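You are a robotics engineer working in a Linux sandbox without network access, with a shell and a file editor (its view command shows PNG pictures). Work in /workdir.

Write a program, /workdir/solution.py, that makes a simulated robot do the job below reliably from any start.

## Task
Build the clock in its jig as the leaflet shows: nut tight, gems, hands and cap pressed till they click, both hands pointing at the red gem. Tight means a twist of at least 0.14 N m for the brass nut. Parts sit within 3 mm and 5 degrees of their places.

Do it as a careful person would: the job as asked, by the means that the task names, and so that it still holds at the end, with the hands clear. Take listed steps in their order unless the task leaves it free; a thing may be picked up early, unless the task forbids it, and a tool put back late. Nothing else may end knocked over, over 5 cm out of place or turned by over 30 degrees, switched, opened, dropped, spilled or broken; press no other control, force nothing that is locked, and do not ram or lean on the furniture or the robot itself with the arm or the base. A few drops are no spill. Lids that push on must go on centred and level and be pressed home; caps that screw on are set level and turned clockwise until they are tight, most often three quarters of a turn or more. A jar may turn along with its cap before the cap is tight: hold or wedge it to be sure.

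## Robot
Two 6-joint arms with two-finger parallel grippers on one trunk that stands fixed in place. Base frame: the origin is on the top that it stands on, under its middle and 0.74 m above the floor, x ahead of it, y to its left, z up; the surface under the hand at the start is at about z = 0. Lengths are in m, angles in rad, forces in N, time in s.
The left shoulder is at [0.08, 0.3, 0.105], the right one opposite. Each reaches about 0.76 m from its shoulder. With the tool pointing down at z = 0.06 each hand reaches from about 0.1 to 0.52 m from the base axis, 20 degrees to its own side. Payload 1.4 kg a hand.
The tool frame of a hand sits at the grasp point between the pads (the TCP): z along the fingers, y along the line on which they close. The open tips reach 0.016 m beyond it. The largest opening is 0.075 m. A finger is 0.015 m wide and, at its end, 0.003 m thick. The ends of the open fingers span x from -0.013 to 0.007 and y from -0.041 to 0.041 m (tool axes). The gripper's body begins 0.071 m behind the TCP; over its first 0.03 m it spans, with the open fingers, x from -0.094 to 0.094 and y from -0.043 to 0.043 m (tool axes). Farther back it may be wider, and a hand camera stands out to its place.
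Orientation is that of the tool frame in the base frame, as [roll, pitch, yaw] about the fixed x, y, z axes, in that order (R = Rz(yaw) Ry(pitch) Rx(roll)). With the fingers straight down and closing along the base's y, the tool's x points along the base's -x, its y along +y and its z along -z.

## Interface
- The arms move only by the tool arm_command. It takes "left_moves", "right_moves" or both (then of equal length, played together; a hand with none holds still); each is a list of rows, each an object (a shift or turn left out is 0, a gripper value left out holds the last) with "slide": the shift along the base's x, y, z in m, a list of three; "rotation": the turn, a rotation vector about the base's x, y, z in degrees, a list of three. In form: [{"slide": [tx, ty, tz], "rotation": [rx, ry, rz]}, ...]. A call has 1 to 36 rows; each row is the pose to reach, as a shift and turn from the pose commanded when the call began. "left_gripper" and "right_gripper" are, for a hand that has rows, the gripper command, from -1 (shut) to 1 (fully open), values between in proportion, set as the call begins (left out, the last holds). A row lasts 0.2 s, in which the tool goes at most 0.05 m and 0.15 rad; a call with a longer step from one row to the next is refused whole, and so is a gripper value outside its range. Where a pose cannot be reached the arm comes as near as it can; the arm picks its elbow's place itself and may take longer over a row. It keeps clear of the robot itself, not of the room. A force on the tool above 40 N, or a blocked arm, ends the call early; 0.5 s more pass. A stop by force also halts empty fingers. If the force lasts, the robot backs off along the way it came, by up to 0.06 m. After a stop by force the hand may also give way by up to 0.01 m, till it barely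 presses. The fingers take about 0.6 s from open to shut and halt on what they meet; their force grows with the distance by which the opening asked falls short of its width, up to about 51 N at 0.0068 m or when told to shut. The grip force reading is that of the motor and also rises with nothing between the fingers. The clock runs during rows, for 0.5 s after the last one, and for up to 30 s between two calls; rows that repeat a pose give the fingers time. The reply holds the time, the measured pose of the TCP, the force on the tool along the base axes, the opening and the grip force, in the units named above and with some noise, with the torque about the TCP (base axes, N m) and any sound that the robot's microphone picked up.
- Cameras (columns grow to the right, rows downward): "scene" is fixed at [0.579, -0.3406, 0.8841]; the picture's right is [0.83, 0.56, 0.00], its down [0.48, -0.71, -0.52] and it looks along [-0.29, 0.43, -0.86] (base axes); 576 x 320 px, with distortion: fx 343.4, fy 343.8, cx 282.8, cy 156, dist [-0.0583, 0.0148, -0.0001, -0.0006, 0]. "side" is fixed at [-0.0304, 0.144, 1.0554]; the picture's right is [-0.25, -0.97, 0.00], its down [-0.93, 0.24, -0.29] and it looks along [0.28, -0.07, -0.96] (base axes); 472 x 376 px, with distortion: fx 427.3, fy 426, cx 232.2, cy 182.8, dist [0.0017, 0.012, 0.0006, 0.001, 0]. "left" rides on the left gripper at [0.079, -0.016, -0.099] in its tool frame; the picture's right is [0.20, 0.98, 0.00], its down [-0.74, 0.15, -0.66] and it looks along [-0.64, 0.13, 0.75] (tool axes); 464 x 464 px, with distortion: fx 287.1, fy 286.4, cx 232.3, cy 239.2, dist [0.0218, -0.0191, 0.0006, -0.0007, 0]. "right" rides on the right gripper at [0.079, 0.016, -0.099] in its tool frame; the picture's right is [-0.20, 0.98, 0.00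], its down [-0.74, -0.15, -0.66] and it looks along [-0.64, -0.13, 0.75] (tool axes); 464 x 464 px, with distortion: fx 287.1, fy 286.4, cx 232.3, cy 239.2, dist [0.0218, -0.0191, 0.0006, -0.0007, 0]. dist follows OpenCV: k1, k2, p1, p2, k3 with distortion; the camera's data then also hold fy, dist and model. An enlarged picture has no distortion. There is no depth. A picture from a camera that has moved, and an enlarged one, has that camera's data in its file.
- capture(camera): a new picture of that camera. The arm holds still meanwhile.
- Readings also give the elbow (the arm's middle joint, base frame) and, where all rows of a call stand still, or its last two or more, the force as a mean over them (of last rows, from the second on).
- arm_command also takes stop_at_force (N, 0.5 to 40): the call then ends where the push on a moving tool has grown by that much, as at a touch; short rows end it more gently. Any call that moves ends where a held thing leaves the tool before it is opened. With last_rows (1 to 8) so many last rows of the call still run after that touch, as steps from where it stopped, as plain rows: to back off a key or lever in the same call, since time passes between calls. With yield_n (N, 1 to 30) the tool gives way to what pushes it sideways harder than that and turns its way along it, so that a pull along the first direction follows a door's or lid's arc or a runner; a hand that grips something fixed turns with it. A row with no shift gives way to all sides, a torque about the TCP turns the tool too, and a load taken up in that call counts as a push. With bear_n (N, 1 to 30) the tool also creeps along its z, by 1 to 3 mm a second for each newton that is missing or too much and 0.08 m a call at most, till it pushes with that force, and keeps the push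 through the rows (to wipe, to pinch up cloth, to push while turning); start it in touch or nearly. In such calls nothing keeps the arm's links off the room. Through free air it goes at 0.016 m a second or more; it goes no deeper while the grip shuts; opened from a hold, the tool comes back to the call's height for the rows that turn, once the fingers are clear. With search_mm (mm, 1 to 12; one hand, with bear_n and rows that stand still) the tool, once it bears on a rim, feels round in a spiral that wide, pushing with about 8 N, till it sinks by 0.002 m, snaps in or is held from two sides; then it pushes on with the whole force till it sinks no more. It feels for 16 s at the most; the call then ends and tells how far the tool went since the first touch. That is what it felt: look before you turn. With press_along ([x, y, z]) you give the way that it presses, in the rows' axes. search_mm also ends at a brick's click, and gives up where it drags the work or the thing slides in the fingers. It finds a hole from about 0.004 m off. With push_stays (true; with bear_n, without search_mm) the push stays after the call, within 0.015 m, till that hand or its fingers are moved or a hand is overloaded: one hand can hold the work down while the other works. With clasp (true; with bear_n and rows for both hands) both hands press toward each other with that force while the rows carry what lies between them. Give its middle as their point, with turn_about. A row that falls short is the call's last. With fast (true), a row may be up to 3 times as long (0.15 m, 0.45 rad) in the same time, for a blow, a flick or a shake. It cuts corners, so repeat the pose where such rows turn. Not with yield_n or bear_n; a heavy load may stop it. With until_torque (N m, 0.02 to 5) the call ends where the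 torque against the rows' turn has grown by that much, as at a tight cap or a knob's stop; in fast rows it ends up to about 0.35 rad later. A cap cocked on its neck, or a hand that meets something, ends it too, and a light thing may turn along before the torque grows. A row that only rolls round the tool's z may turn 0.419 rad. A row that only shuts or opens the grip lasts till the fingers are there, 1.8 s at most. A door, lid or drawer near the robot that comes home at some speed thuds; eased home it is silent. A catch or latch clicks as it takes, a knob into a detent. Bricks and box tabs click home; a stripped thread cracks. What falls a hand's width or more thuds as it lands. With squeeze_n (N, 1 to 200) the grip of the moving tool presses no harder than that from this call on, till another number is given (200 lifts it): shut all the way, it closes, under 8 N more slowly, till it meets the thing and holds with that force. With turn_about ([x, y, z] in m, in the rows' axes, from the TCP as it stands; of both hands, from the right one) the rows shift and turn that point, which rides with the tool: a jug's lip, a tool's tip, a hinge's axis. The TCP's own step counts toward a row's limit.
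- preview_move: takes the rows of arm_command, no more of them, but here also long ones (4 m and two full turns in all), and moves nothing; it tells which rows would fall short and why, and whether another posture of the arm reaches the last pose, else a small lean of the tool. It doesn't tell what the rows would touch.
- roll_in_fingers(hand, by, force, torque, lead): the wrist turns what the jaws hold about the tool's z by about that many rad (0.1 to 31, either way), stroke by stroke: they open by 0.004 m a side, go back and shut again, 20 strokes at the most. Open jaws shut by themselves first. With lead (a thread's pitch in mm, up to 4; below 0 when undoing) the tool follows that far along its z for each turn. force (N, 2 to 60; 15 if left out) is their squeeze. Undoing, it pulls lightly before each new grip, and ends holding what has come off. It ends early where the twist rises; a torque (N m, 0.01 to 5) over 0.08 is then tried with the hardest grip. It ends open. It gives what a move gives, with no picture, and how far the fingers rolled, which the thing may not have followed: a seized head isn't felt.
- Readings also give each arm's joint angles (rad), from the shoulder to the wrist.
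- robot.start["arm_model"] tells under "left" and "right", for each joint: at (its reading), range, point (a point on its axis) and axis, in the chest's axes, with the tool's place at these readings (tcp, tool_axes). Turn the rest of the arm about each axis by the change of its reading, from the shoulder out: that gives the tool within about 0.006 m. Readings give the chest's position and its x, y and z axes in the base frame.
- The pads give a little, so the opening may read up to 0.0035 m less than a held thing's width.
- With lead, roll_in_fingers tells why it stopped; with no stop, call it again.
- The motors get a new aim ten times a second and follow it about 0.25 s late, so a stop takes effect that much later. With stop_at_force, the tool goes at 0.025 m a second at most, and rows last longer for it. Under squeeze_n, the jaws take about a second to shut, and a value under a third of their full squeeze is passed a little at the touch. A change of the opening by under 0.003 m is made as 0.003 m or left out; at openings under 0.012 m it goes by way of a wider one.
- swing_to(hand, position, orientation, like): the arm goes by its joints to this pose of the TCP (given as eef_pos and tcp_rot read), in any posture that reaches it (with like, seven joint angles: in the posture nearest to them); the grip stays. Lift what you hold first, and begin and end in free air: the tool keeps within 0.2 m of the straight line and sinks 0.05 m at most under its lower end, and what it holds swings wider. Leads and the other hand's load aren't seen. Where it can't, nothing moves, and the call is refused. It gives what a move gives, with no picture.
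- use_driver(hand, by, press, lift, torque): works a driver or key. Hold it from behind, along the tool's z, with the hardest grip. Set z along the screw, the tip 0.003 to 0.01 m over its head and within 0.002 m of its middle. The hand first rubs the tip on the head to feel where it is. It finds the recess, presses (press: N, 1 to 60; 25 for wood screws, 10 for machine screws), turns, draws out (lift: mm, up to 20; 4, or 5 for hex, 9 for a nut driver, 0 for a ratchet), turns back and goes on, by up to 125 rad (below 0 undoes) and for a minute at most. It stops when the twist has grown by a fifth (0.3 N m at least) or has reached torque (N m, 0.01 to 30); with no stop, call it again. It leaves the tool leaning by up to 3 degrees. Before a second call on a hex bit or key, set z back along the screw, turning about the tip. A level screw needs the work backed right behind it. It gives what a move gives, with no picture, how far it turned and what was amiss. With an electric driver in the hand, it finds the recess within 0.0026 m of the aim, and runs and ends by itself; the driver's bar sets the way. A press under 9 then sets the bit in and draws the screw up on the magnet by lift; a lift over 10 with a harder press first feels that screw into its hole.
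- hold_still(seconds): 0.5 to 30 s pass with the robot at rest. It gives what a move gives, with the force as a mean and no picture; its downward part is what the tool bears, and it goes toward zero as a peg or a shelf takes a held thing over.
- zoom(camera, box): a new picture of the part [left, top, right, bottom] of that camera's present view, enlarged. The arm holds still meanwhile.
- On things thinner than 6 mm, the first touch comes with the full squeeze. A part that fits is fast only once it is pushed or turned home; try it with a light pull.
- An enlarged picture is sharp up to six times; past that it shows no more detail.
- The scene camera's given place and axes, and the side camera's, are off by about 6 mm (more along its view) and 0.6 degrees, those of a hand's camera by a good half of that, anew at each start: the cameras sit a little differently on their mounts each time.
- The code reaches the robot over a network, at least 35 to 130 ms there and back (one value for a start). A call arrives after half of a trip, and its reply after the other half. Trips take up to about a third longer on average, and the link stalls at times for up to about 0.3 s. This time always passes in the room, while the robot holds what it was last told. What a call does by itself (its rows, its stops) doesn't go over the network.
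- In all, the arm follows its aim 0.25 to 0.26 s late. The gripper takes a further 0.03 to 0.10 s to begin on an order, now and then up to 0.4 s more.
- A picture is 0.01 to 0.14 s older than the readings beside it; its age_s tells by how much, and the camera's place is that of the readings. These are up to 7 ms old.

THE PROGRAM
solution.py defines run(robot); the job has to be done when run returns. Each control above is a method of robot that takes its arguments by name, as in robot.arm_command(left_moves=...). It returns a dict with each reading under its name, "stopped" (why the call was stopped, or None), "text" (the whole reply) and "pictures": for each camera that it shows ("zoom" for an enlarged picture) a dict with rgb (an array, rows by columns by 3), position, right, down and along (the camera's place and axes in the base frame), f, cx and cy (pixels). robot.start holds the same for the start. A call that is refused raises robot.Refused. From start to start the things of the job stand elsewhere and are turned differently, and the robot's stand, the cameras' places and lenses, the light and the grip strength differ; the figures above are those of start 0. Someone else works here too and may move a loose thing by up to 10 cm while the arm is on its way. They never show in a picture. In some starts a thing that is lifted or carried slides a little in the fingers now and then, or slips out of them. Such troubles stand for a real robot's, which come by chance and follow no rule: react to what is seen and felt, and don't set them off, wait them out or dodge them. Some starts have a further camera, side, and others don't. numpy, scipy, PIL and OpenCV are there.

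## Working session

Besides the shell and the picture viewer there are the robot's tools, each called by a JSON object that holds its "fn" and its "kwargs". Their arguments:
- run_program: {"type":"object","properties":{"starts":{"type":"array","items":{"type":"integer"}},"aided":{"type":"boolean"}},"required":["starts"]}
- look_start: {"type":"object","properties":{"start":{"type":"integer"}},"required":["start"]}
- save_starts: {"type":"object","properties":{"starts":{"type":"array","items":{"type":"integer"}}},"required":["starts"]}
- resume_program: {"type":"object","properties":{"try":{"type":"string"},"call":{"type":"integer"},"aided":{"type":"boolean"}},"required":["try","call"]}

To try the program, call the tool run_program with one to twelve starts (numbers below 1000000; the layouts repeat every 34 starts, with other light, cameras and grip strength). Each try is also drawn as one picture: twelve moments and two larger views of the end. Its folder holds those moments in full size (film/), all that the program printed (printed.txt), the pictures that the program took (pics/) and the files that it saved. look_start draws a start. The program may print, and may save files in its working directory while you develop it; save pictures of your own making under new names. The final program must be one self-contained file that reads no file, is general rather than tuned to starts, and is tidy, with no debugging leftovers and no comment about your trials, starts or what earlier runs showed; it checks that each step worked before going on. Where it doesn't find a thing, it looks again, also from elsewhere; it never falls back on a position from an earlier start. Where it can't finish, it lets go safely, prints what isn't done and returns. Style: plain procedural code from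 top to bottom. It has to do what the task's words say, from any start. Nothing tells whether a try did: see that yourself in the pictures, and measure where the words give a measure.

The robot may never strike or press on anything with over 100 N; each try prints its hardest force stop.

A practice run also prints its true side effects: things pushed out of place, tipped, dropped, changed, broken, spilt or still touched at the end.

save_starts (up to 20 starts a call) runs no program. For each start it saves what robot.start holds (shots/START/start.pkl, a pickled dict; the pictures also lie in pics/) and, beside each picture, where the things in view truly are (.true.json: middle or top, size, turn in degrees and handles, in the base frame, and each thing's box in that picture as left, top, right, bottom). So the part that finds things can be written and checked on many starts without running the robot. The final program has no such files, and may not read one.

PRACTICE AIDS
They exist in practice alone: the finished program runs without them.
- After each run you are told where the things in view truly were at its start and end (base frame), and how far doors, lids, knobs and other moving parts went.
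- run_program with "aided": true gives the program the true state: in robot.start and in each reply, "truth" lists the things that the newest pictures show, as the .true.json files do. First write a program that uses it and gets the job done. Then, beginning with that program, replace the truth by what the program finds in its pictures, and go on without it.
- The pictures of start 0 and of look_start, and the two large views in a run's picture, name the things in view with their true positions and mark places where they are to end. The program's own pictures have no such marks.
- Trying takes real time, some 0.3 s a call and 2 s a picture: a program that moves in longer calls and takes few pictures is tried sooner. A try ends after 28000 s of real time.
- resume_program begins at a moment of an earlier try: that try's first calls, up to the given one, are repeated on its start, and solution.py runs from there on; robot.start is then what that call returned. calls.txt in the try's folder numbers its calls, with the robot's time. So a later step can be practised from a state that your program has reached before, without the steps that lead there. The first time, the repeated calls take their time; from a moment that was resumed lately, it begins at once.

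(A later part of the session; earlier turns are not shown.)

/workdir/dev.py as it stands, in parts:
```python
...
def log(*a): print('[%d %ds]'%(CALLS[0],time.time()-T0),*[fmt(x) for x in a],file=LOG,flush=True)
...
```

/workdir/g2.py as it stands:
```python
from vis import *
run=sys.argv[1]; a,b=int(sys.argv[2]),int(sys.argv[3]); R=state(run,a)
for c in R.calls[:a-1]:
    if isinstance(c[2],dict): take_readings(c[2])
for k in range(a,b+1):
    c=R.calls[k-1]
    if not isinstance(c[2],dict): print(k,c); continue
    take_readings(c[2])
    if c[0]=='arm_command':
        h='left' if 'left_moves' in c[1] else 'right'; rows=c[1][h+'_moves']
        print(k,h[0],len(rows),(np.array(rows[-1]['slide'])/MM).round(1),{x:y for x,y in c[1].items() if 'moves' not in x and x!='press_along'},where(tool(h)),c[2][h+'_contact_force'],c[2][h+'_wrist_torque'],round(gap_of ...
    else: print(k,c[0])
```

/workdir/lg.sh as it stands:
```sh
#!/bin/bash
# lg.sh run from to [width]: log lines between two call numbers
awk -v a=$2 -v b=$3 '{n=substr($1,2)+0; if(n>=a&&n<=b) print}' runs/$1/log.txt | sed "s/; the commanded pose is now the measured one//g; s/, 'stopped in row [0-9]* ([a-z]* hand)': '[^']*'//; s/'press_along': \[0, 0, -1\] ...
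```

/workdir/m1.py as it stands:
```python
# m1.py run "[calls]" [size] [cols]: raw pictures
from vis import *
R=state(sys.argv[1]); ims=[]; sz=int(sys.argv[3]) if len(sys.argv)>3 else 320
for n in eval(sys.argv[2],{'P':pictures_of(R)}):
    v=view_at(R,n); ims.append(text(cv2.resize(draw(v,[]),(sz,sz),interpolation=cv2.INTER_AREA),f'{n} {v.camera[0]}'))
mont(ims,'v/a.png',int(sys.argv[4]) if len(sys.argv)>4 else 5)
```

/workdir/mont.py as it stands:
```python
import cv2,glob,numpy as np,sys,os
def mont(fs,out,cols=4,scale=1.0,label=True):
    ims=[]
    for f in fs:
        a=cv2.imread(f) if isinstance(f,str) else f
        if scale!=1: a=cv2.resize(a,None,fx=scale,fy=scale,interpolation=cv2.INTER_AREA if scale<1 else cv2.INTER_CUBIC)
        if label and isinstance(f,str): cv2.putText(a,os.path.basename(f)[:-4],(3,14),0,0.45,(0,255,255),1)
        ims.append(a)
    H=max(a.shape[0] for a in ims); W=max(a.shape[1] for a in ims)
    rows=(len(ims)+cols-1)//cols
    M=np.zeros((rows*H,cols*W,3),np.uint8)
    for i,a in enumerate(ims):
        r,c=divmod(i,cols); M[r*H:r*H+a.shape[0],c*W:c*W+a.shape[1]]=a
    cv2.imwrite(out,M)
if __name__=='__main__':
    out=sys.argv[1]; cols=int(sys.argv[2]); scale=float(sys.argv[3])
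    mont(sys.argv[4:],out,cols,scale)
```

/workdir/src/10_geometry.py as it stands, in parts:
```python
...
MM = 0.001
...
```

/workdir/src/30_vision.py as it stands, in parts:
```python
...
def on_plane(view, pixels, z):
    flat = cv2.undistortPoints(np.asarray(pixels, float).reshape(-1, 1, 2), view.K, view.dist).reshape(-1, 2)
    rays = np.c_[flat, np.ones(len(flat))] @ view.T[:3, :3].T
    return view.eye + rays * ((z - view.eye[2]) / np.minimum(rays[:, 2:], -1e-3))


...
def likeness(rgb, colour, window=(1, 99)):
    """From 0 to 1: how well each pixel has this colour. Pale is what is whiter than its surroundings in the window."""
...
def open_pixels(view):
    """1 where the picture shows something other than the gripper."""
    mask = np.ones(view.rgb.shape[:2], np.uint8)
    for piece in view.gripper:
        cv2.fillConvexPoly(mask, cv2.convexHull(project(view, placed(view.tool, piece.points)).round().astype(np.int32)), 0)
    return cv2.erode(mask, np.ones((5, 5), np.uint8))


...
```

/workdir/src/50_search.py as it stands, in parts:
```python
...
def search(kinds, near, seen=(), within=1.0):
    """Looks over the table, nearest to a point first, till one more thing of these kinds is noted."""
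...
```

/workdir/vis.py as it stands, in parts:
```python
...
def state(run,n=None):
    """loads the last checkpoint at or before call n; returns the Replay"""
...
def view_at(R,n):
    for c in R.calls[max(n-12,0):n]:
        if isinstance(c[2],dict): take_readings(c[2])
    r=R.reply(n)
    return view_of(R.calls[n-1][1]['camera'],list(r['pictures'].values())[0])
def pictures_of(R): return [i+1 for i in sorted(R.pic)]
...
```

```bash
cd /workdir && python3 - <<'E'
from vis import *
R=state('029_start19',269)
ims=[]
for n in pictures_of(R):
    if n<270: continue
    v=view_at(R,n)
    like=likeness(v.rgb,'red')*open_pixels(v)
    k,l,st,mid=cv2.connectedComponentsWithStats((like>.4).astype(np.uint8))
    for s,m in zip(st[1:],mid[1:]):
        p=on_plane(v,[m],0.005)[0]
        if s[4]>=2 and p[0]<.5 and np.linalg.norm(p[:2]-[.323,.025])>.12 and p[1]>-.38: print(n,s[4],m.round(),(p/MM).round())
E
python3 g2.py 029_start3 509 514 | cut -c1-170; python3 g2.py 029_start6 419 429 | cut -c1-170;  python3 g2.py 028_start1 58 68 | cut -c1-170
```

```text
278 52 [370.  46.] [ 295. -105.    5.]
278 9 [381.  56.] [298. -96.   5.]
278 42 [75. 76.] [ 345. -274.    5.]
278 2 [66. 74.] [ 345. -279.    5.]
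278 5 [83. 81.] [ 347. -270.    5.]
278 12 [84. 89.] [ 352. -270.    5.]
278 3 [67. 91.] [ 355. -280.    5.]
278 9 [75. 94.] [ 356. -275.    5.]
278 2 [76. 98.] [ 358. -275.    5.]
284 2 [201. 138.] [ 300. -105.    5.]
289 20 [ 66. 108.] [ 297. -102.    5.]
289 11 [ 83. 198.] [ 372. -179.    5.]
289 2 [ 18. 214.] [ 351. -274.    5.]
292 7 [ 28. 105.] [ 295. -110.    5.]
292 8 [ 23. 111.] [ 301. -110.    5.]
292 2 [ 26. 110.] [ 299. -108.    5.]
292 2 [ 43. 116.] [ 293. -100.    5.]
292 16 [ 37. 122.] [ 301. -100.    5.]
292 3 [ 44. 119.] [295. -98.   5.]
294 3 [90. 62.] [ 293. -106.    5.]
294 2 [103.  76.] [296. -95.   5.]
294 4 [98. 80.] [300. -97.   5.]
296 8 [223.  31.] [ 164. -132.    5.]
296 6 [68. 67.] [ 244. -189.    5.]
296 2 [71. 70.] [ 245. -186.    5.]
296 39 [138. 199.] [ 298. -106.    5.]
296 27 [146. 205.] [298. -97.   5.]
299 9 [  4. 104.] [ 163. -133.    5.]
299 8 [152. 186.] [ 296. -102.    5.]
299 2 [ 52. 194.] [ 236. -204.    5.]
299 21 [ 58. 198.] [ 244. -204.    5.]
299 4 [106. 262.] [ 348. -273.    5.]
302 3 [141. 119.] [ 168. -130.    5.]
302 2 [150. 126.] [ 166. -123.    5.]
302 11 [ 42. 220.] [ 303. -104.    5.]
302 7 [ 46. 217.] [ 297. -105.    5.]
302 4 [ 54. 222.] [296. -98.   5.]
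302 4 [ 54. 226.] [299. -95.   5.]
305 8 [ 30. 262.] [ 163. -134.    5.]
308 22 [180. 174.] [ 249. -193.    5.]
308 19 [191. 179.] [ 248. -183.    5.]
308 80 [ 52. 225.] [ 352. -273.    5.]
308 3 [ 46. 226.] [ 357. -277.    5.]
308 9 [244. 254.] [ 298. -105.    5.]
311 8 [ 70. 217.] [ 296. -102.    5.]
311 5 [ 12. 291.] [ 345. -272.    5.]
315 35 [52. 98.] [ 295. -104.    5.]
318 9 [ 83. 199.] [ 249. -198.    5.]
318 32 [215. 202.] [ 164. -132.    5.]
318 4 [ 80. 204.] [ 254. -196.    5.]
318 20 [ 93. 209.] [ 250. -187.    5.]
318 2 [124. 292.] [ 298. -109.    5.]
330 4 [ 45. 264.] [ 255. -196.    5.]
330 4 [ 50. 263.] [ 251. -193.    5.]
330 2 [ 43. 266.] [ 260. -196.    5.]
332 249 [65.  8.] [ 347. -276.    5.]
332 2 [78. 14.] [ 348. -269.    5.]
332 25 [68. 22.] [ 353. -275.    5.]
332 2 [66. 27.] [ 356. -277.    5.]
332 2 [70. 26.] [ 355. -275.    5.]
340 2 [385. 162.] [ 241. -190.    5.]
340 3 [387. 163.] [ 241. -188.    5.]
340 2 [385. 166.] [ 244. -190.    5.]
340 2 [390. 168.] [ 246. -186.    5.]
342 10 [390. 111.] [ 244. -188.    5.]
342 4 [387. 112.] [ 244. -190.    5.]
342 6 [396. 118.] [ 250. -183.    5.]
346 13 [196.  94.] [ 344. -274.    5.]
346 2 [340. 126.] [ 369. -178.    5.]
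358 36 [330. 175.] [ 344. -273.    5.]
358 2 [325. 184.] [ 351. -278.    5.]
358 2 [326. 186.] [ 354. -277.    5.]
360 39 [325. 132.] [ 344. -273.    5.]
395 11 [ 26. 105.] [ 295. -110.    5.]
395 21 [ 22. 109.] [ 300. -110.    5.]
395 4 [ 41. 120.] [297. -98.   5.]
395 14 [ 35. 122.] [ 302. -100.    5.]
397 4 [82. 62.] [ 295. -108.    5.]
397 3 [85. 62.] [ 293. -107.    5.]
397 4 [97. 76.] [296. -96.   5.]
397 6 [92. 80.] [302. -98.   5.]
400 2 [102. 227.] [ 240. -203.    5.]
400 14 [106. 230.] [ 246. -205.    5.]
403 3 [75. 81.] [ 245. -188.    5.]
403 76 [147. 208.] [ 297. -102.    5.]
405 2 [145. 108.] [ 167. -131.    5.]
405 2 [ 42. 209.] [ 298. -107.    5.]
405 9 [ 44. 211.] [ 298. -104.    5.]
405 4 [ 41. 215.] [ 304. -103.    5.]
405 13 [ 54. 216.] [295. -96.   5.]
407 3 [176. 157.] [ 244. -194.    5.]
407 19 [174. 162.] [ 249. -193.    5.]
407 8 [186. 169.] [ 249. -184.    5.]
407 98 [ 40. 211.] [ 352. -274.    5.]
407 2 [ 36. 213.] [ 356. -277.    5.]
407 11 [239. 245.] [ 296. -105.    5.]
407 5 [145. 264.] [ 368. -174.    5.]
416 22 [214. 202.] [ 165. -132.    5.]
416 23 [ 81. 203.] [ 251. -197.    5.]
416 21 [ 92. 211.] [ 249. -187.    5.]
431 11 [ 45. 264.] [ 255. -196.    5.]
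431 3 [ 56. 269.] [ 252. -185.    5.]
433 2 [302. 188.] [ 238. -193.    5.]
433 2 [304. 200.] [ 247. -190.    5.]
433 5 [388. 257.] [ 292. -106.    5.]
441 12 [61.  2.] [ 354. -276.    5.]
441 2 [70.  2.] [ 353. -271.    5.]
451 3 [402.  24.] [ 238. -190.    5.]
451 43 [403.  32.] [ 242. -188.    5.]
451 5 [401.  38.] [ 245. -189.    5.]
451 15 [412.  39.] [ 246. -183.    5.]
451 18 [273. 201.] [ 345. -271.    5.]
457 24 [263. 156.] [ 344. -274.    5.]
457 4 [270. 157.] [ 346. -269.    5.]
459 10 [255.  93.] [ 343. -274.    5.]
459 5 [249.  96.] [ 345. -278.    5.]
465 6 [436. 252.] [ 161. -128.    5.]
473 12 [245.  40.] [ 353. -276.    5.]
473 6 [251.  39.] [ 354. -273.    5.]
473 2 [254.  40.] [ 355. -271.    5.]
505 10 [ 29. 106.] [ 295. -109.    5.]
505 11 [ 26. 110.] [ 300. -109.    5.]
505 2 [ 47. 120.] [295. -96.   5.]
505 16 [ 40. 122.] [300. -98.   5.]
507 4 [82. 68.] [ 299. -106.    5.]
507 6 [99. 76.] [295. -96.   5.]
507 9 [94. 80.] [300. -96.   5.]
510 2 [102. 229.] [ 239. -204.    5.]
513 73 [145. 207.] [ 297. -102.    5.]
515 10 [146. 112.] [ 167. -130.    5.]
515 48 [ 50. 216.] [ 298. -101.    5.]
515 3 [ 52. 224.] [303. -94.   5.]
517 24 [178. 168.] [ 249. -193.    5.]
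517 11 [189. 175.] [ 249. -183.    5.]
517 103 [ 43. 216.] [ 352. -274.    5.]
517 10 [ 37. 218.] [ 357. -279.    5.]
517 5 [239. 251.] [ 298. -106.    5.]
521 3 [214. 322.] [ 250. -212.    5.]
526 53 [216. 205.] [ 164. -132.    5.]
526 13 [ 84. 203.] [ 249. -197.    5.]
526 3 [ 96. 206.] [ 244. -190.    5.]
526 2 [ 81. 206.] [ 254. -197.    5.]
526 2 [ 98. 212.] [ 246. -185.    5.]
526 16 [ 93. 214.] [ 251. -186.    5.]
532 155 [52. 24.] [ 388. -169.    5.]
541 4 [ 48. 264.] [ 251. -196.    5.]
541 2 [ 52. 266.] [ 250. -193.    5.]
541 8 [ 47. 266.] [ 254. -196.    5.]
550 9 [57.  0.] [ 352. -280.    5.]
550 34 [65.  4.] [ 353. -276.    5.]
550 2 [72.  0.] [ 351. -272.    5.]
559 2 [386. 158.] [ 239. -190.    5.]
559 2 [385. 160.] [ 241. -190.    5.]
559 7 [387. 162.] [ 242. -188.    5.]
559 2 [390. 164.] [ 244. -186.    5.]
559 2 [385. 164.] [ 244. -190.    5.]
559 10 [392. 167.] [ 247. -185.    5.]
559 30 [382. 301.] [ 381. -177.    5.]
561 10 [389. 109.] [ 244. -189.    5.]
561 7 [388. 114.] [ 247. -189.    5.]
561 8 [394. 116.] [ 249. -185.    5.]
567 2 [396.  28.] [ 240. -190.    5.]
567 57 [398.  36.] [ 244. -188.    5.]
567 8 [406.  42.] [ 247. -183.    5.]
567 17 [271. 202.] [ 345. -271.    5.]
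575 13 [254.  99.] [ 344. -275.    5.]
581 3 [245.  20.] [ 343. -273.    5.]
581 2 [240.  20.] [ 342. -276.    5.]
581 2 [238.  22.] [ 343. -278.    5.]
581 23 [244.  43.] [ 354. -276.    5.]
617 13 [ 23. 103.] [ 295. -110.    5.]
617 8 [ 19. 108.] [ 301. -110.    5.]
617 2 [ 38. 108.] [ 291. -101.    5.]
617 12 [ 39. 115.] [295. -99.   5.]
617 22 [ 34. 120.] [ 300. -100.    5.]
619 5 [88. 62.] [ 294. -107.    5.]
619 6 [96. 80.] [301. -97.   5.]
621 10 [71. 70.] [ 244. -189.    5.]
621 46 [140. 201.] [ 298. -106.    5.]
621 16 [148. 206.] [298. -97.   5.]
624 7 [  5. 108.] [ 164. -134.    5.]
624 8 [152. 190.] [ 297. -103.    5.]
624 21 [ 59. 201.] [ 244. -204.    5.]
624 2 [106. 266.] [ 350. -273.    5.]
627 5 [139. 118.] [ 168. -131.    5.]
627 17 [ 42. 218.] [ 299. -105.    5.]
627 5 [ 52. 221.] [295. -99.   5.]
627 5 [ 52. 226.] [299. -95.   5.]
630 11 [ 30. 262.] [ 164. -135.    5.]
633 2 [186. 164.] [ 240. -191.    5.]
633 5 [180. 168.] [ 245. -194.    5.]
633 17 [179. 172.] [ 249. -193.    5.]
633 14 [190. 178.] [ 249. -183.    5.]
633 95 [ 52. 222.] [ 352. -273.    5.]
633 5 [243. 252.] [ 299. -105.    5.]
633 3 [246. 250.] [ 295. -104.    5.]
633 6 [137. 277.] [ 386. -185.    5.]
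636 8 [ 71. 218.] [ 296. -101.    5.]
636 2 [ 10. 291.] [ 344. -271.    5.]
640 29 [ 51. 100.] [ 295. -104.    5.]
643 18 [ 85. 200.] [ 248. -197.    5.]
643 33 [215. 203.] [ 165. -132.    5.]
643 2 [ 96. 202.] [ 243. -191.    5.]
643 3 [ 84. 205.] [ 253. -195.    5.]
643 21 [ 94. 211.] [ 250. -187.    5.]
645 156 [37. 18.] [ 391. -180.    5.]
655 7 [ 48. 265.] [ 254. -196.    5.]
655 4 [ 58. 266.] [ 249. -188.    5.]
655 2 [ 58. 271.] [ 254. -185.    5.]
657 216 [63.  9.] [ 347. -276.    5.]
657 2 [75. 16.] [ 350. -269.    5.]
657 17 [65. 23.] [ 354. -276.    5.]
657 2 [72. 24.] [ 354. -272.    5.]
657 2 [66. 27.] [ 356. -276.    5.]
665 4 [384. 166.] [ 242. -191.    5.]
665 4 [387. 165.] [ 242. -189.    5.]
665 4 [392. 172.] [ 248. -185.    5.]
667 7 [388. 108.] [ 244. -190.    5.]
667 6 [392. 108.] [ 244. -188.    5.]
667 9 [396. 115.] [ 250. -185.    5.]
671 15 [196. 104.] [ 344. -274.    5.]
671 2 [202. 102.] [ 343. -271.    5.]
671 4 [205. 105.] [ 345. -269.    5.]
671 4 [200. 122.] [ 356. -273.    5.]
671 3 [203. 120.] [ 355. -271.    5.]
673 64 [399.  39.] [ 244. -188.    5.]
673 7 [396.  43.] [ 246. -190.    5.]
673 8 [270. 201.] [ 345. -272.    5.]
685 27 [325. 136.] [ 345. -274.    5.]
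685 2 [330. 132.] [ 343. -271.    5.]
509 r 21 [-229.    66.6   -3.5] {} (136.3 10.1 42.0 y-105.2 t140.8) [0.3, 1.8, 0.9] [-0.03, 0.0, 0.0] 14.6  
510 zoom
511 r 5 [  2.6   0.5 -24. ] {} (137.3 7.2 18.7 y-103.8 t140.6) [-2.1, -9.6, 16.5] [-0.03, 0.04, 0.03] 14.6  
512 r 3 [0. 0. 0.] {'squeeze_n': 200, 'right_gripper': -0.33333333333333326} (137.3 7.2 19.0 y-103.9 t140.5) [1.0, -0.9, 1.3] [-0.01, 0.05, -0.02] 24.4  
513 r 4 [ 0.2  0.1 21.8] {} (140.1 14.3 39.4 y-103.9 t138.8) [-0.6, -0.2, -1.6] [0.03, 0.04, -0.02] 24.4  
514 zoom
419 l 16 [-138.9   54.7    2.4] {} (137.6 28.2 40.3 y104.6 t140.6) [0.5, -1.1, 0.4] [0.05, -0.01, -0.02] 14.6  
420 zoom
421 l 5 [  1.1  -1.2 -23.6] {} (139.1 25.2 18.9 y105.9 t139.4) [0.6, 1.7, 4.8] [0.02, 0.03, -0.04] 14.7  
422 l 3 [-1.3  2.3 -2. ] {} (138.4 24.1 19.2 y106.3 t139.1) [1.0, 1.9, 3.4] [0.01, 0.05, -0.06] 14.7  
423 l 3 [-0.6  3.4 -2.3] {} (138.7 23.9 18.8 y106.3 t139.0) [-2.1, 3.1, 6.6] [0.05, 0.0, 0.01] 14.7  
424 l 3 [-0.9  3.6 -2. ] {} (138.7 24.1 18.9 y106.4 t139.1) [0.0, -0.7, 4.5] [0.05, 0.02, 0.04] 14.7  
425 l 3 [-0.9  3.4 -2. ] {} (138.1 24.4 18.5 y106.3 t139.2) [-0.4, 0.9, 8.9] [0.0, 0.06, 0.0] 14.7  
426 l 3 [-0.3  3.1 -1.6] {} (137.6 24.3 18.5 y106.2 t139.3) [0.0, -0.1, 6.1] [-0.05, 0.07, 0.03] 14.7  
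427 l 3 [0. 0. 0.] {'squeeze_n': 200, 'left_gripper': -0.33333333333333326} (140.5 25.3 18.7 y105.7 t139.2) [1.8, -0.9, 5.5] [-0.02, 0.09, 0.01] 24.6  
428 l 4 [ 0.2  0.1 21.9] {} (136.0 41.3 28.6 y105.8 t143.5) [-0.2, -0.2, -1.2] [-0.02, -0.01, 0.04] 24.8  
429 zoom
58 l 34 [-18.   61.5  -3.3] {} (96.1 28.1 37.8 y97.1 t140.0) [-0.1, 1.7, -0.5] [0.06, -0.05, -0.02] 14.6  
59 zoom
60 l 5 [  2.1  -2.4 -20.4] {} (99.3 24.8 18.6 y98.2 t139.9) [0.3, 0.1, 1.2] [0.04, 0.01, 0.02] 14.8  
61 l 3 [-0.4  2.1 -1.8] {} (99.7 24.4 18.5 y98.4 t139.3) [-0.3, 1.7, 6.6] [0.07, 0.02, -0.03] 15.0  
62 l 3 [-0.8  2.5 -1.6] {} (98.4 24.0 18.9 y98.1 t139.3) [0.5, 1.8, 2.6] [0.03, 0.03, -0.01] 14.8  
63 l 3 [ 0.5  2.9 -2. ] {} (99.2 24.5 18.6 y98.2 t139.2) [-0.8, -0.8, 4.8] [0.01, 0.0, -0.02] 14.8  
64 l 3 [-0.3  2.4 -1.7] {} (99.3 24.6 18.7 y98.2 t139.5) [-0.5, 0.4, 1.1] [-0.04, 0.03, 0.01] 14.8  
65 l 3 [-0.4  2.3 -1.8] {} (98.8 24.8 18.2 y98.0 t139.6) [0.3, 5.0, 9.0] [-0.01, 0.07, -0.03] 14.8  
66 l 3 [0. 0. 0.] {'squeeze_n': 200, 'left_gripper': -0.33333333333333326} (101.9 25.3 18.2 y97.8 t139.6) [0.8, 6.7, 10.6] [-0.04, 0.09, -0.05] 24.8  
67 l 4 [ 0.4  0.2 21.9] {} (100.3 33.4 32.8 y98.1 t142.1) [-0.1, 0.2, -1.8] [-0.02, 0.0, -0.02] 24.8  
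68 zoom
```

View /workdir/runs/029_start19/film.png

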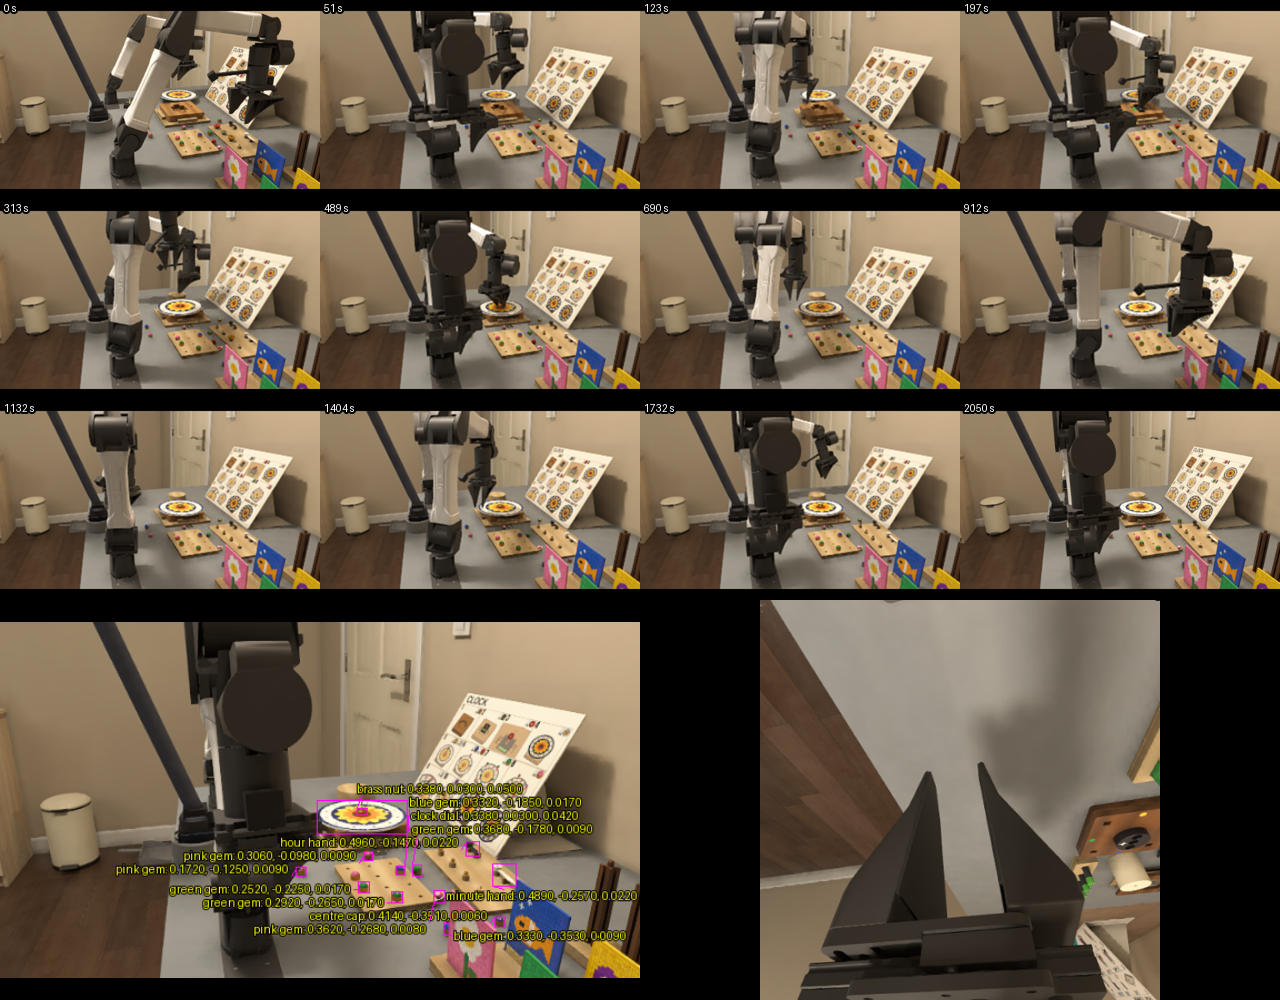

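```bash
cd /workdir && python3 m1.py 028_start1 "[p for p in P if 58<p<76][:5]" 300 5; cp v/a.png v/b.png; python3 m1.py 029_start20 "[p for p in P if 675<p<712][:10]" 300 5; cp v/a.png v/c.png; python3 m1.py 029_start3 "[p for p in P if 648<p<670][:5]" 300 5; python3 -c "
import cv2,numpy as np
cv2.imwrite('v/a.png',np.vstack([cv2.imread('v/%s.png'%k) for k in 'bca']))"; ./lg.sh 029_start20 673 720 190 | tail -n +4 | head -30
```

```text
[673 2863s] plan hour hand (492.1 -32.8 18.0 y-91.8 t0.1) right (491.2 -35.8 36.5 y-106.9 t155.0) lean 25.0 direct False 1.65
[679 2878s] inspect right hour hand (498.1 -26.0 15.1 y-91.2 t1.4) q 0.58 s 0.61 moved [6.1,6.8,-2.9] sunk 3.07
[679 2879s] plan hour hand (498.1 -26.0 18.2 y-91.2 t1.4) right (497.6 -29.2 36.6 y-106.8 t154.5) lean 25.0 direct False 1.52
[682 2882s] inspect right hour hand (499.1 -24.3 17.8 y-90.8 t1.6) q 0.61 s 0.62 moved [0.9,1.6,-0.3] sunk 0.36
[688 2889s] gap 11.9 r[0.1,-0.2,-0.1] s[0.8,0.6,-0.1]
[689 2892s] lay (140.1 56.9 18.9 y-87.5 t155.0) (140.0 60.0 0.0 y-72.7 t0.1)
[691 2899s] in hand hour hand q 0.65 s 0.48 r[-4.2,-2.1,-11.2] s[-1.7,-0.2,-0.4] [1.9,-0.1,14.3]
[696 2906s] inspect failed hour hand None
[697 2906s] inspect failed hour hand None
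[701 2919s] search ['hour hand'] [160.0,56.5,0.0] 1 [('hour hand','(140.3 53.4 0.1 y-64.2 t0.7)')]
[701 2919s] plan hour hand (140.3 53.4 0.1 y-64.2 t0.7) left (140.4 53.4 17.8 y100.8 t175.7) lean 5.0 direct True 0.15
[704 2922s] inspect failed hour hand None
[705 2923s] inspect failed hour hand None
[707 2926s] search ['hour hand'] [160.0,56.5,0.0] 1 [('hour hand','(141.1 54.1 0.1 y-63.9 t0.6)')]
[707 2926s] plan hour hand (141.1 54.1 0.1 y-63.9 t0.6) left (141.1 54.2 17.8 y101.1 t175.5) lean 5.0 direct True 0.14
[709 2928s] inspect failed hour hand None
[710 2929s] inspect failed hour hand None
[712 2932s] search ['hour hand'] [160.0,56.5,0.0] 1 [('hour hand','(140.6 53.9 0.1 y-64.7 t0.7)')]
[712 2932s] plan hour hand (140.6 53.9 0.1 y-64.7 t0.7) left (140.6 53.9 17.8 y100.3 t175.6) lean 5.0 direct True 0.15
[714 2934s] inspect failed hour hand None
[715 2935s] inspect failed hour hand None
[717 2937s] search ['hour hand'] [160.0,56.5,0.0] 1 [('hour hand','(140.4 53.9 0.1 y-63.9 t0.7)')]
[717 2937s] plan hour hand (140.4 53.9 0.1 y-63.9 t0.7) left (140.5 54.0 17.8 y101.1 t175.6) lean 5.0 direct True 0.15
[719 2940s] inspect failed hour hand None
[720 2941s] inspect failed hour hand None
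```

View /workdir/v/a.png

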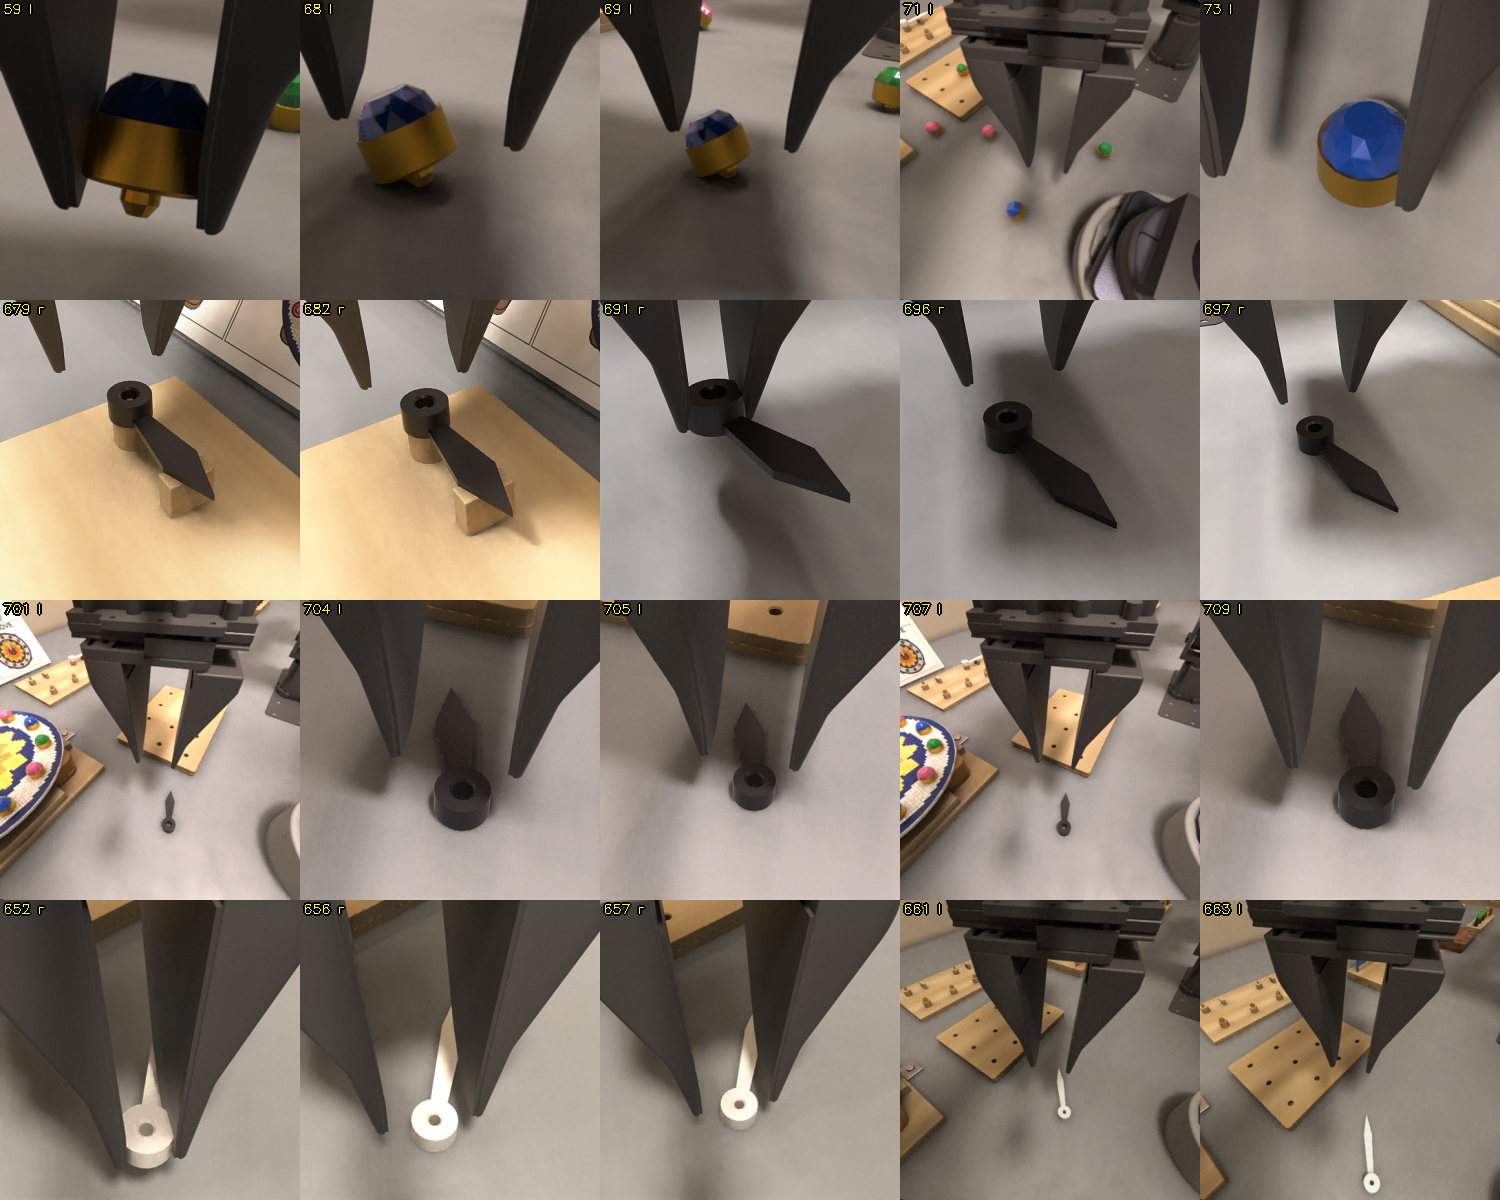

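```bash
cd /workdir && cat k7.py; cat > k8.py <<'E'
import re,sys,glob,numpy as np
rows=[]
for f in sorted(sum((glob.glob(f'runs/{r}*/log.txt') for r in sys.argv[1:]),[])):
    cur=None; hand=None; kind=None
    for l in open(f):
        m=re.search(r'\] plan (\w+ ?\w*) \(.*\) (left|right) ',l)
        if m: kind,hand=m.groups()
        v=lambda: np.array(eval(re.findall(r'\[[-\d., ]+\]',l[6:])[0]))
        if '] settled' in l: cur=dict(f=f,hand=hand,kind=kind,set=v(),sunk=None,click=0,n=0)
        if cur and 'snap' in l and not cur['click']: cur['click']=cur['n']+1
        if cur and '] sunk to' in l:
            if cur['sunk'] is None: rows.append(cur)
            cur['sunk']=v(); cur['n']=1
        if cur and '] relaxed to' in l:
            cur['n']+=1; cur.setdefault('rel',v())
        if '] CHECKPOINT' in l or '] host' in l: cur=None
for r in rows:
    if 'gem' in r['kind']: r['lat']=np.hypot(*r['sunk'][:2])
g=[r for r in rows if 'lat' in r]
for lo,hi in ((0,.7),(.7,1.2),(1.2,1.6),(1.6,2),(2,2.6),(2.6,9)):
    s=[r for r in g if lo<=r['lat']<hi]
    print(lo,hi,'hit',[(r['hand'][0],float(r['sunk'][2])) for r in s if 0<r['click']<=2],'\n   miss',[(r['hand'][0],float(r['sunk'][2])) for r in s if not 0<r['click']<=2])
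for r in rows:
    if 'hand' in r['kind'] or 'cap' in r['kind']: print(r)
E
python3 k8.py 029 | tr -d "'" | sed 's/, /,/g'
```

```text
from vis import *
import re
def nums(s): return [float(x) for x in re.findall(r'-?\d+\.?\d*',s)]
rows=[]; lies=[]
for run in sys.argv[1:]:
    R=Replay(run); L=open(R.dir+'/log.txt').read().split('\n'); cur=None; snap=False
    for l in L:
        m=re.match(r'\[(\d+) (\d+)s\] +(.*)',l)
        if not m: continue
        n,t=int(m[1]),m[3]
        if t.startswith('in hand'): w=np.array(nums(t[t.rindex('['):])); kind=t[8:t.index(' q ')]
        if t.startswith('settled'): st=np.array(nums(t)); snap=False; cur=None; sn=n
        if 'snap' in t: snap=True
        if t.startswith('sunk to') and 'gem' in kind and cur is None:
            h='left' if 'left_moves' in R.calls[n-1][1] else 'right'; r=R.calls[n-1][2]
            Rm=Rotation.from_euler('xyz',r[h+'_tcp_rot']).as_matrix(); cl=((np.array([[x,0,16] for x in(-6,6.5)])-w)@Rm.T)[:,2].min()+4
            p=np.array(r[h+'_eef_pos']); d=p-ARM_BASE[h]; rad=unit(d[:2]); 
            dp=(p-np.array(R.calls[sn-1][2].get(h+'_eef_pos',p)))[:2]/MM
            cur=dict(run=run[9:],n=n,h=h[0],off=np.array(nums(t)[:3]),st=st,cl=cl,reach=np.hypot(*d[:2]),drift=(dp@rad,dp@[-rad[1],rad[0]]))
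        if cur and t.startswith('relaxed') and 'hit' not in cur: cur['hit']=snap; rows.append(cur)
        if t.startswith('lies') and 'gem' in t and snap:
            v=np.array(nums(t)[:3]); r=R.calls[n-1][2]['pictures']['zoom']; lies.append((R.calls[n-1][1]['camera'][0],v,nums(t)[-2],r['along']))
for h in 'lr':
  for hit in (True,False):
    rs=[r for r in rows if r['h']==h and r['hit']==hit]
    print(h,hit,len(rs),'| off@touch',np.sort([np.hypot(*r['off'][:2]) for r in rs]).round(1).tolist())
    print('     drift radial,tang mean',np.mean([r['drift'] for r in rs],0),'sd',np.std([r['drift'] for r in rs],0),'reach',np.mean([r['reach'] for r in rs]).round(2))
    if not hit: print('     ',[(r['run'],r['n'],round(np.hypot(*r['st'][:2]),1).item(),round(np.hypot(*r['off'][:2]),1).item(),round(r['cl'],1).item(),round(r['reach'],2).item()) for r in rs])
for h in 'lr':
    a=np.array([[np.hypot(*v[:2]),v[2]] for hh,v,q,al in lies if hh==h]); print(h,len(a),'lies lateral,z mean',a.mean(0),'sd',a.std(0))
0 0.7 hit [(l,0.1),(l,1.5),(l,1.7),(l,1.9),(l,1.0),(l,2.0),(l,1.6),(l,1.7),(l,2.1),(l,2.3),(l,1.7),(l,0.8),(l,2.2),(l,1.7),(l,1.9),(l,1.1),(l,1.0),(l,1.4),(l,1.1),(l,1.5),(l,1.9),(l,-0.2),(l,4.3)] 
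   miss [(l,4.6),(l,2.4),(l,3.2),(l,3.0),(l,2.9),(l,4.7),(l,4.2),(l,5.8)]
0.7 1.2 hit [(l,1.8),(r,-0.5),(l,0.2),(r,0.3),(l,2.0),(l,1.5),(l,1.7),(l,1.8),(l,2.7),(l,1.8),(l,1.6),(l,2.2),(l,2.0),(l,1.1),(l,2.0),(l,1.8),(l,2.6),(l,1.6),(l,1.5),(l,1.4),(l,0.4),(r,0.4),(r,-1.1)] 
   miss [(r,2.5),(l,2.7),(l,5.5)]
1.2 1.6 hit [(r,0.4),(l,2.5),(l,0.5)] 
   miss [(r,1.7),(l,5.1),(r,2.7)]
1.6 2 hit [(l,3.2),(l,2.3),(l,2.7),(l,2.2),(l,3.2),(l,3.5)] 
   miss [(r,3.9),(r,3.4)]
2 2.6 hit [(r,0.4)] 
   miss [(r,1.9),(r,2.7),(r,1.6),(r,2.2)]
2.6 9 hit [] 
   miss [(r,3.4),(r,2.9),(r,3.0),(r,2.2)]
{f: runs/029_start3/log.txt,hand: left,kind: hour hand,set: array([-0.6, 0.7,24.3]),sunk: array([ 2.8, 1.6,-0.4]),click: 2,n: 2,rel: array([ 3.1, 2.6,-1.4])}
{f: runs/029_start3/log.txt,hand: left,kind: minute hand,set: array([-0.7, 0.2,15. ]),sunk: array([-0.2, 1. , 0.1]),click: 2,n: 2,rel: array([-0.1, 0.7, 0.4])}
{f: runs/029_start6/log.txt,hand: left,kind: hour hand,set: array([-0.2,-0.4,24.9]),sunk: array([-10. ,  6.3,  1.4]),click: 0,n: 4,rel: array([-9.3, 6.6, 2.7])}
{f: runs/029_start6/log.txt,hand: left,kind: hour hand,set: array([-0.1, 0.2,22.2]),sunk: array([ 0.4,-0.2, 5. ]),click: 0,n: 4,rel: array([0.3,0.2,2.7])}
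```

```bash
cd /workdir && ./lg.sh 029_start3 539 700 150 | grep -v "search\|  > arm_command {} {'left hand lean" | sed "s/ hand//g; s/arm_command//" | cut -c1-135 | head -75
```

```text
[605 1753s] plan hour (500.0 37.4 18.0 y-93.5 t0.2) left (499.4 40.4 36.5 y101.6 t155.0) lean 25.0 direct True 1.24
[610 1767s] inspect left hour (499.5 39.3 18.3 y-91.8 t1.6) q 0.63 s 0.45 moved [-0.4,1.8,0.3] sunk -0.16
[615 1772s] gap 12.0 r[-0.0,0.1,-0.2] s[-0.9,0.2,-0.3]
[619 1781s] host dial q 0.53 r[0.3,-0.3,-0.1] s[1.9,0.8,-0.4]
[620 1783s] in hour q 0.63 s -0.12 r[2.4,-2.2,6.5] s[-2.0,0.1,2.6] [1.4,0.0,17.4]
[620 1783s] off [0.1,0.5,28.2] 6.91
[622 1786s] settled [0.6,-0.5,28.8]
[623 1786s] host dial q 0.54 r[0.0,0.1,0.1] s[-0.3,0.6,-0.3]
[624 1787s] in hour q 0.72 s 0.0 r[1.0,0.2,-0.2] s[-1.1,0.1,1.4] [0.3,0.2,18.8]
[624 1787s] off [1.7,-0.5,28.1] 0.95
[625 1789s] settled [-0.6,0.7,24.3]
[626 1798s] sunk to [-2.6,1.7,18.9] [-1.4,0.0,6.6]
[627 1809s] sunk to [-2.4,1.9,19.0] [0.1,-0.1,4.8]
[628 1860s] sunk to [2.8,1.6,-0.4] [-0.1,-0.2,3.6]
[629 1873s]   >  {'bear_n': 28,} {'heard': 'snap'}
[629 1873s] pressed to [1.4,3.3,-6.7] [-7.7,-1.7,28.3]
[630 1879s] relaxed to [3.1,2.6,-1.4] [-2.5,2.1,-2.0]
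[633 1883s] host dial q 0.53 r[-0.1,0.0,0.6] s[0.4,-0.0,0.4]
[634 1883s] lies hour (-1.4 -1.7 4.5 y0.6 t16.4) 0.44 -0.02
[634 1883s] placed False
[634 1883s] CHECKPOINT hour
[634 1884s] plan minute (490.8 -61.7 18.0 y-92.7 t0.3) right (490.9 -62.5 35.7 y102.3 t174.9) lean -5.0 direct False 1.72
[640 1895s] inspect failed minute None
[641 1896s] inspect failed minute None
[643 1901s] plan minute (494.1 -60.3 18.0 y-93.0 t0.2) right (494.2 -61.0 35.7 y102.0 t175.1) lean -5.0 direct False 1.76
[645 1905s] inspect right minute (494.9 -63.3 15.6 y-93.3 t0.9) q 0.87 s 0.22 moved [0.9,-3.0,-2.4] sunk 2.49
[649 1911s] gap 12.0 r[-0.0,0.3,0.1] s[0.4,-0.1,-0.4]
[650 1913s] lay (150.6 59.7 17.7 y151.0 t175.0) (150.0 60.0 0.0 y-44.0 t0.1)
[652 1919s] in minute q 0.88 s 0.09 r[0.6,-5.9,7.5] s[0.9,-0.2,-0.6] [0.8,-0.1,13.1]
[656 1924s] inspect failed minute None
[657 1925s] inspect failed minute None
[663 1940s] plan minute (149.8 57.7 0.0 y-50.6 t0.2) left (149.8 57.5 17.2 y114.4 t179.8) lean 0.0 direct True 0.12
[665 1942s] inspect left minute (149.2 55.7 -0.3 y-51.1 t1.8) q 0.81 s 0.19 moved [-0.4,-2.1,-0.4] sunk 0.57
[669 1946s] gap 12.3 r[-0.3,0.2,-0.2] s[0.1,-0.6,-0.3]
[672 1953s] host dial q 0.54 r[-0.0,0.1,0.1] s[-1.1,0.9,-0.7]
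[673 1954s] in minute q 0.51 s 0.17 r[-0.2,-1.4,0.3] s[0.9,0.1,0.4] [0.8,0.1,13.9]
[673 1954s] off [0.1,-2.4,24.8] 1.81
[675 1957s] settled [-0.7,0.2,15.0]
[676 1964s] sunk to [-0.2,1.0,0.1] [3.8,-1.0,14.0]
[677 1977s]   >  {'bear_n': 28,} {'heard': 'snap'}
[677 1977s] pressed to [-2.2,1.2,-4.0] [3.3,-1.5,29.3]
[678 1983s] relaxed to [-0.1,0.7,0.4] [-1.1,-0.1,-0.2]
[681 1987s] host dial q 0.53 r[0.0,0.0,0.6] s[-0.5,0.4,0.8]
[682 1987s] lies minute (-0.4 0.8 0.9 y0.9 t1.2) 0.72 0.29
[682 1987s] placed True
[682 1987s] CHECKPOINT minute
```

```bash
cd /workdir && grep "hour hand" runs/029_start6/log.txt | grep "in hand\|inspect\|lies\|plan" | cut -c1-140 | head -20; python3 m1.py 029_start3 "[610,620,624,634,673,682]" 250 6; cp v/a.png v/b.png; python3 m1.py 029_start6 "[p for p in P if 550<p<620 and p in $(grep 'hour hand' runs/029_start6/log.txt | grep 'in hand\|inspect\|lies' | sed 's/\[//; s/ .*//' | tr '\n' ',' | sed 's/^/[/; s/$/]/')][:12]" 250 6; python3 -c "
import cv2,numpy as np
cv2.imwrite('v/a.png',np.vstack([cv2.imread('v/%s.png'%k) for k in 'ba']))"
```

```text
[550 1657s] plan hour hand (473.4 161.8 18.0 y-91.1 t0.2) left (473.4 161.5 35.2 y73.9 t179.8) lean 0.0 direct True 0.19
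[554 1662s] inspect left hour hand (473.9 153.4 4.4 y-91.3 t0.4) q 0.55 s 0.54 moved [0.5, -8.4, -13.6] sunk 3.65
[554 1663s] plan hour hand (473.9 153.4 8.1 y-91.3 t0.4) left (473.8 153.1 25.3 y73.8 t179.6) lean 0.0 direct True -0.27
[556 1664s] inspect left hour hand (474.6 162.7 17.4 y-91.4 t2.2) q 0.54 s 0.56 moved [0.7, 9.1, 9.4] sunk 0.82
[556 1665s] plan hour hand (474.6 162.7 18.2 y-91.4 t2.2) left (474.4 161.8 35.4 y73.6 t177.8) lean 0.0 direct True -0.17
[559 1667s] inspect left hour hand (474.7 162.5 16.8 y-91.5 t0.6) q 0.51 s 0.49 moved [0.1, -0.1, -1.4] sunk 1.27
[568 1683s] in hand hour hand q 0.72 s 0.3 r[-0.1, -2.0, -3.6] s[-0.0, 0.2, -0.7] [-0.1, 0.2, 11.7]
[572 1688s] in hand hour hand q 0.76 s 0.29 r[-0.5, -0.4, -0.2] s[0.2, 0.0, -0.2] [0.1, 0.2, 11.5]
[584 1901s] in hand hour hand q 0.74 s 0.29 r[0.7, 0.3, -0.7] s[-0.1, -0.1, 0.1] [-0.0, 0.1, 11.6]
[589 1912s] in hand hour hand q 0.82 s 0.29 r[-0.0, -0.1, -0.2] s[-0.0, 0.0, -0.0] [-0.1, 0.2, 11.6]
[592 1914s] in hand hour hand q 0.79 s 0.3 r[-0.7, 0.5, 0.3] s[0.3, 0.1, -0.3] [0.2, 0.2, 11.3]
[603 2054s] in hand hour hand q 0.79 s 0.23 r[-0.2, 0.5, -0.3] s[0.2, -0.0, -0.5] [0.3, 0.1, 10.9]
[607 2065s] lies hour hand (1.4 -0.5 0.4 y8.8 t1.6) 0.51 -0.09
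[609 2066s] lies hour hand (0.7 -0.5 1.0 y8.7 t3.6) 0.5 -0.1
[611 2066s] lies hour hand (5.2 0.2 1.0 y7.3 t27.0) 0.58 -0.0
```

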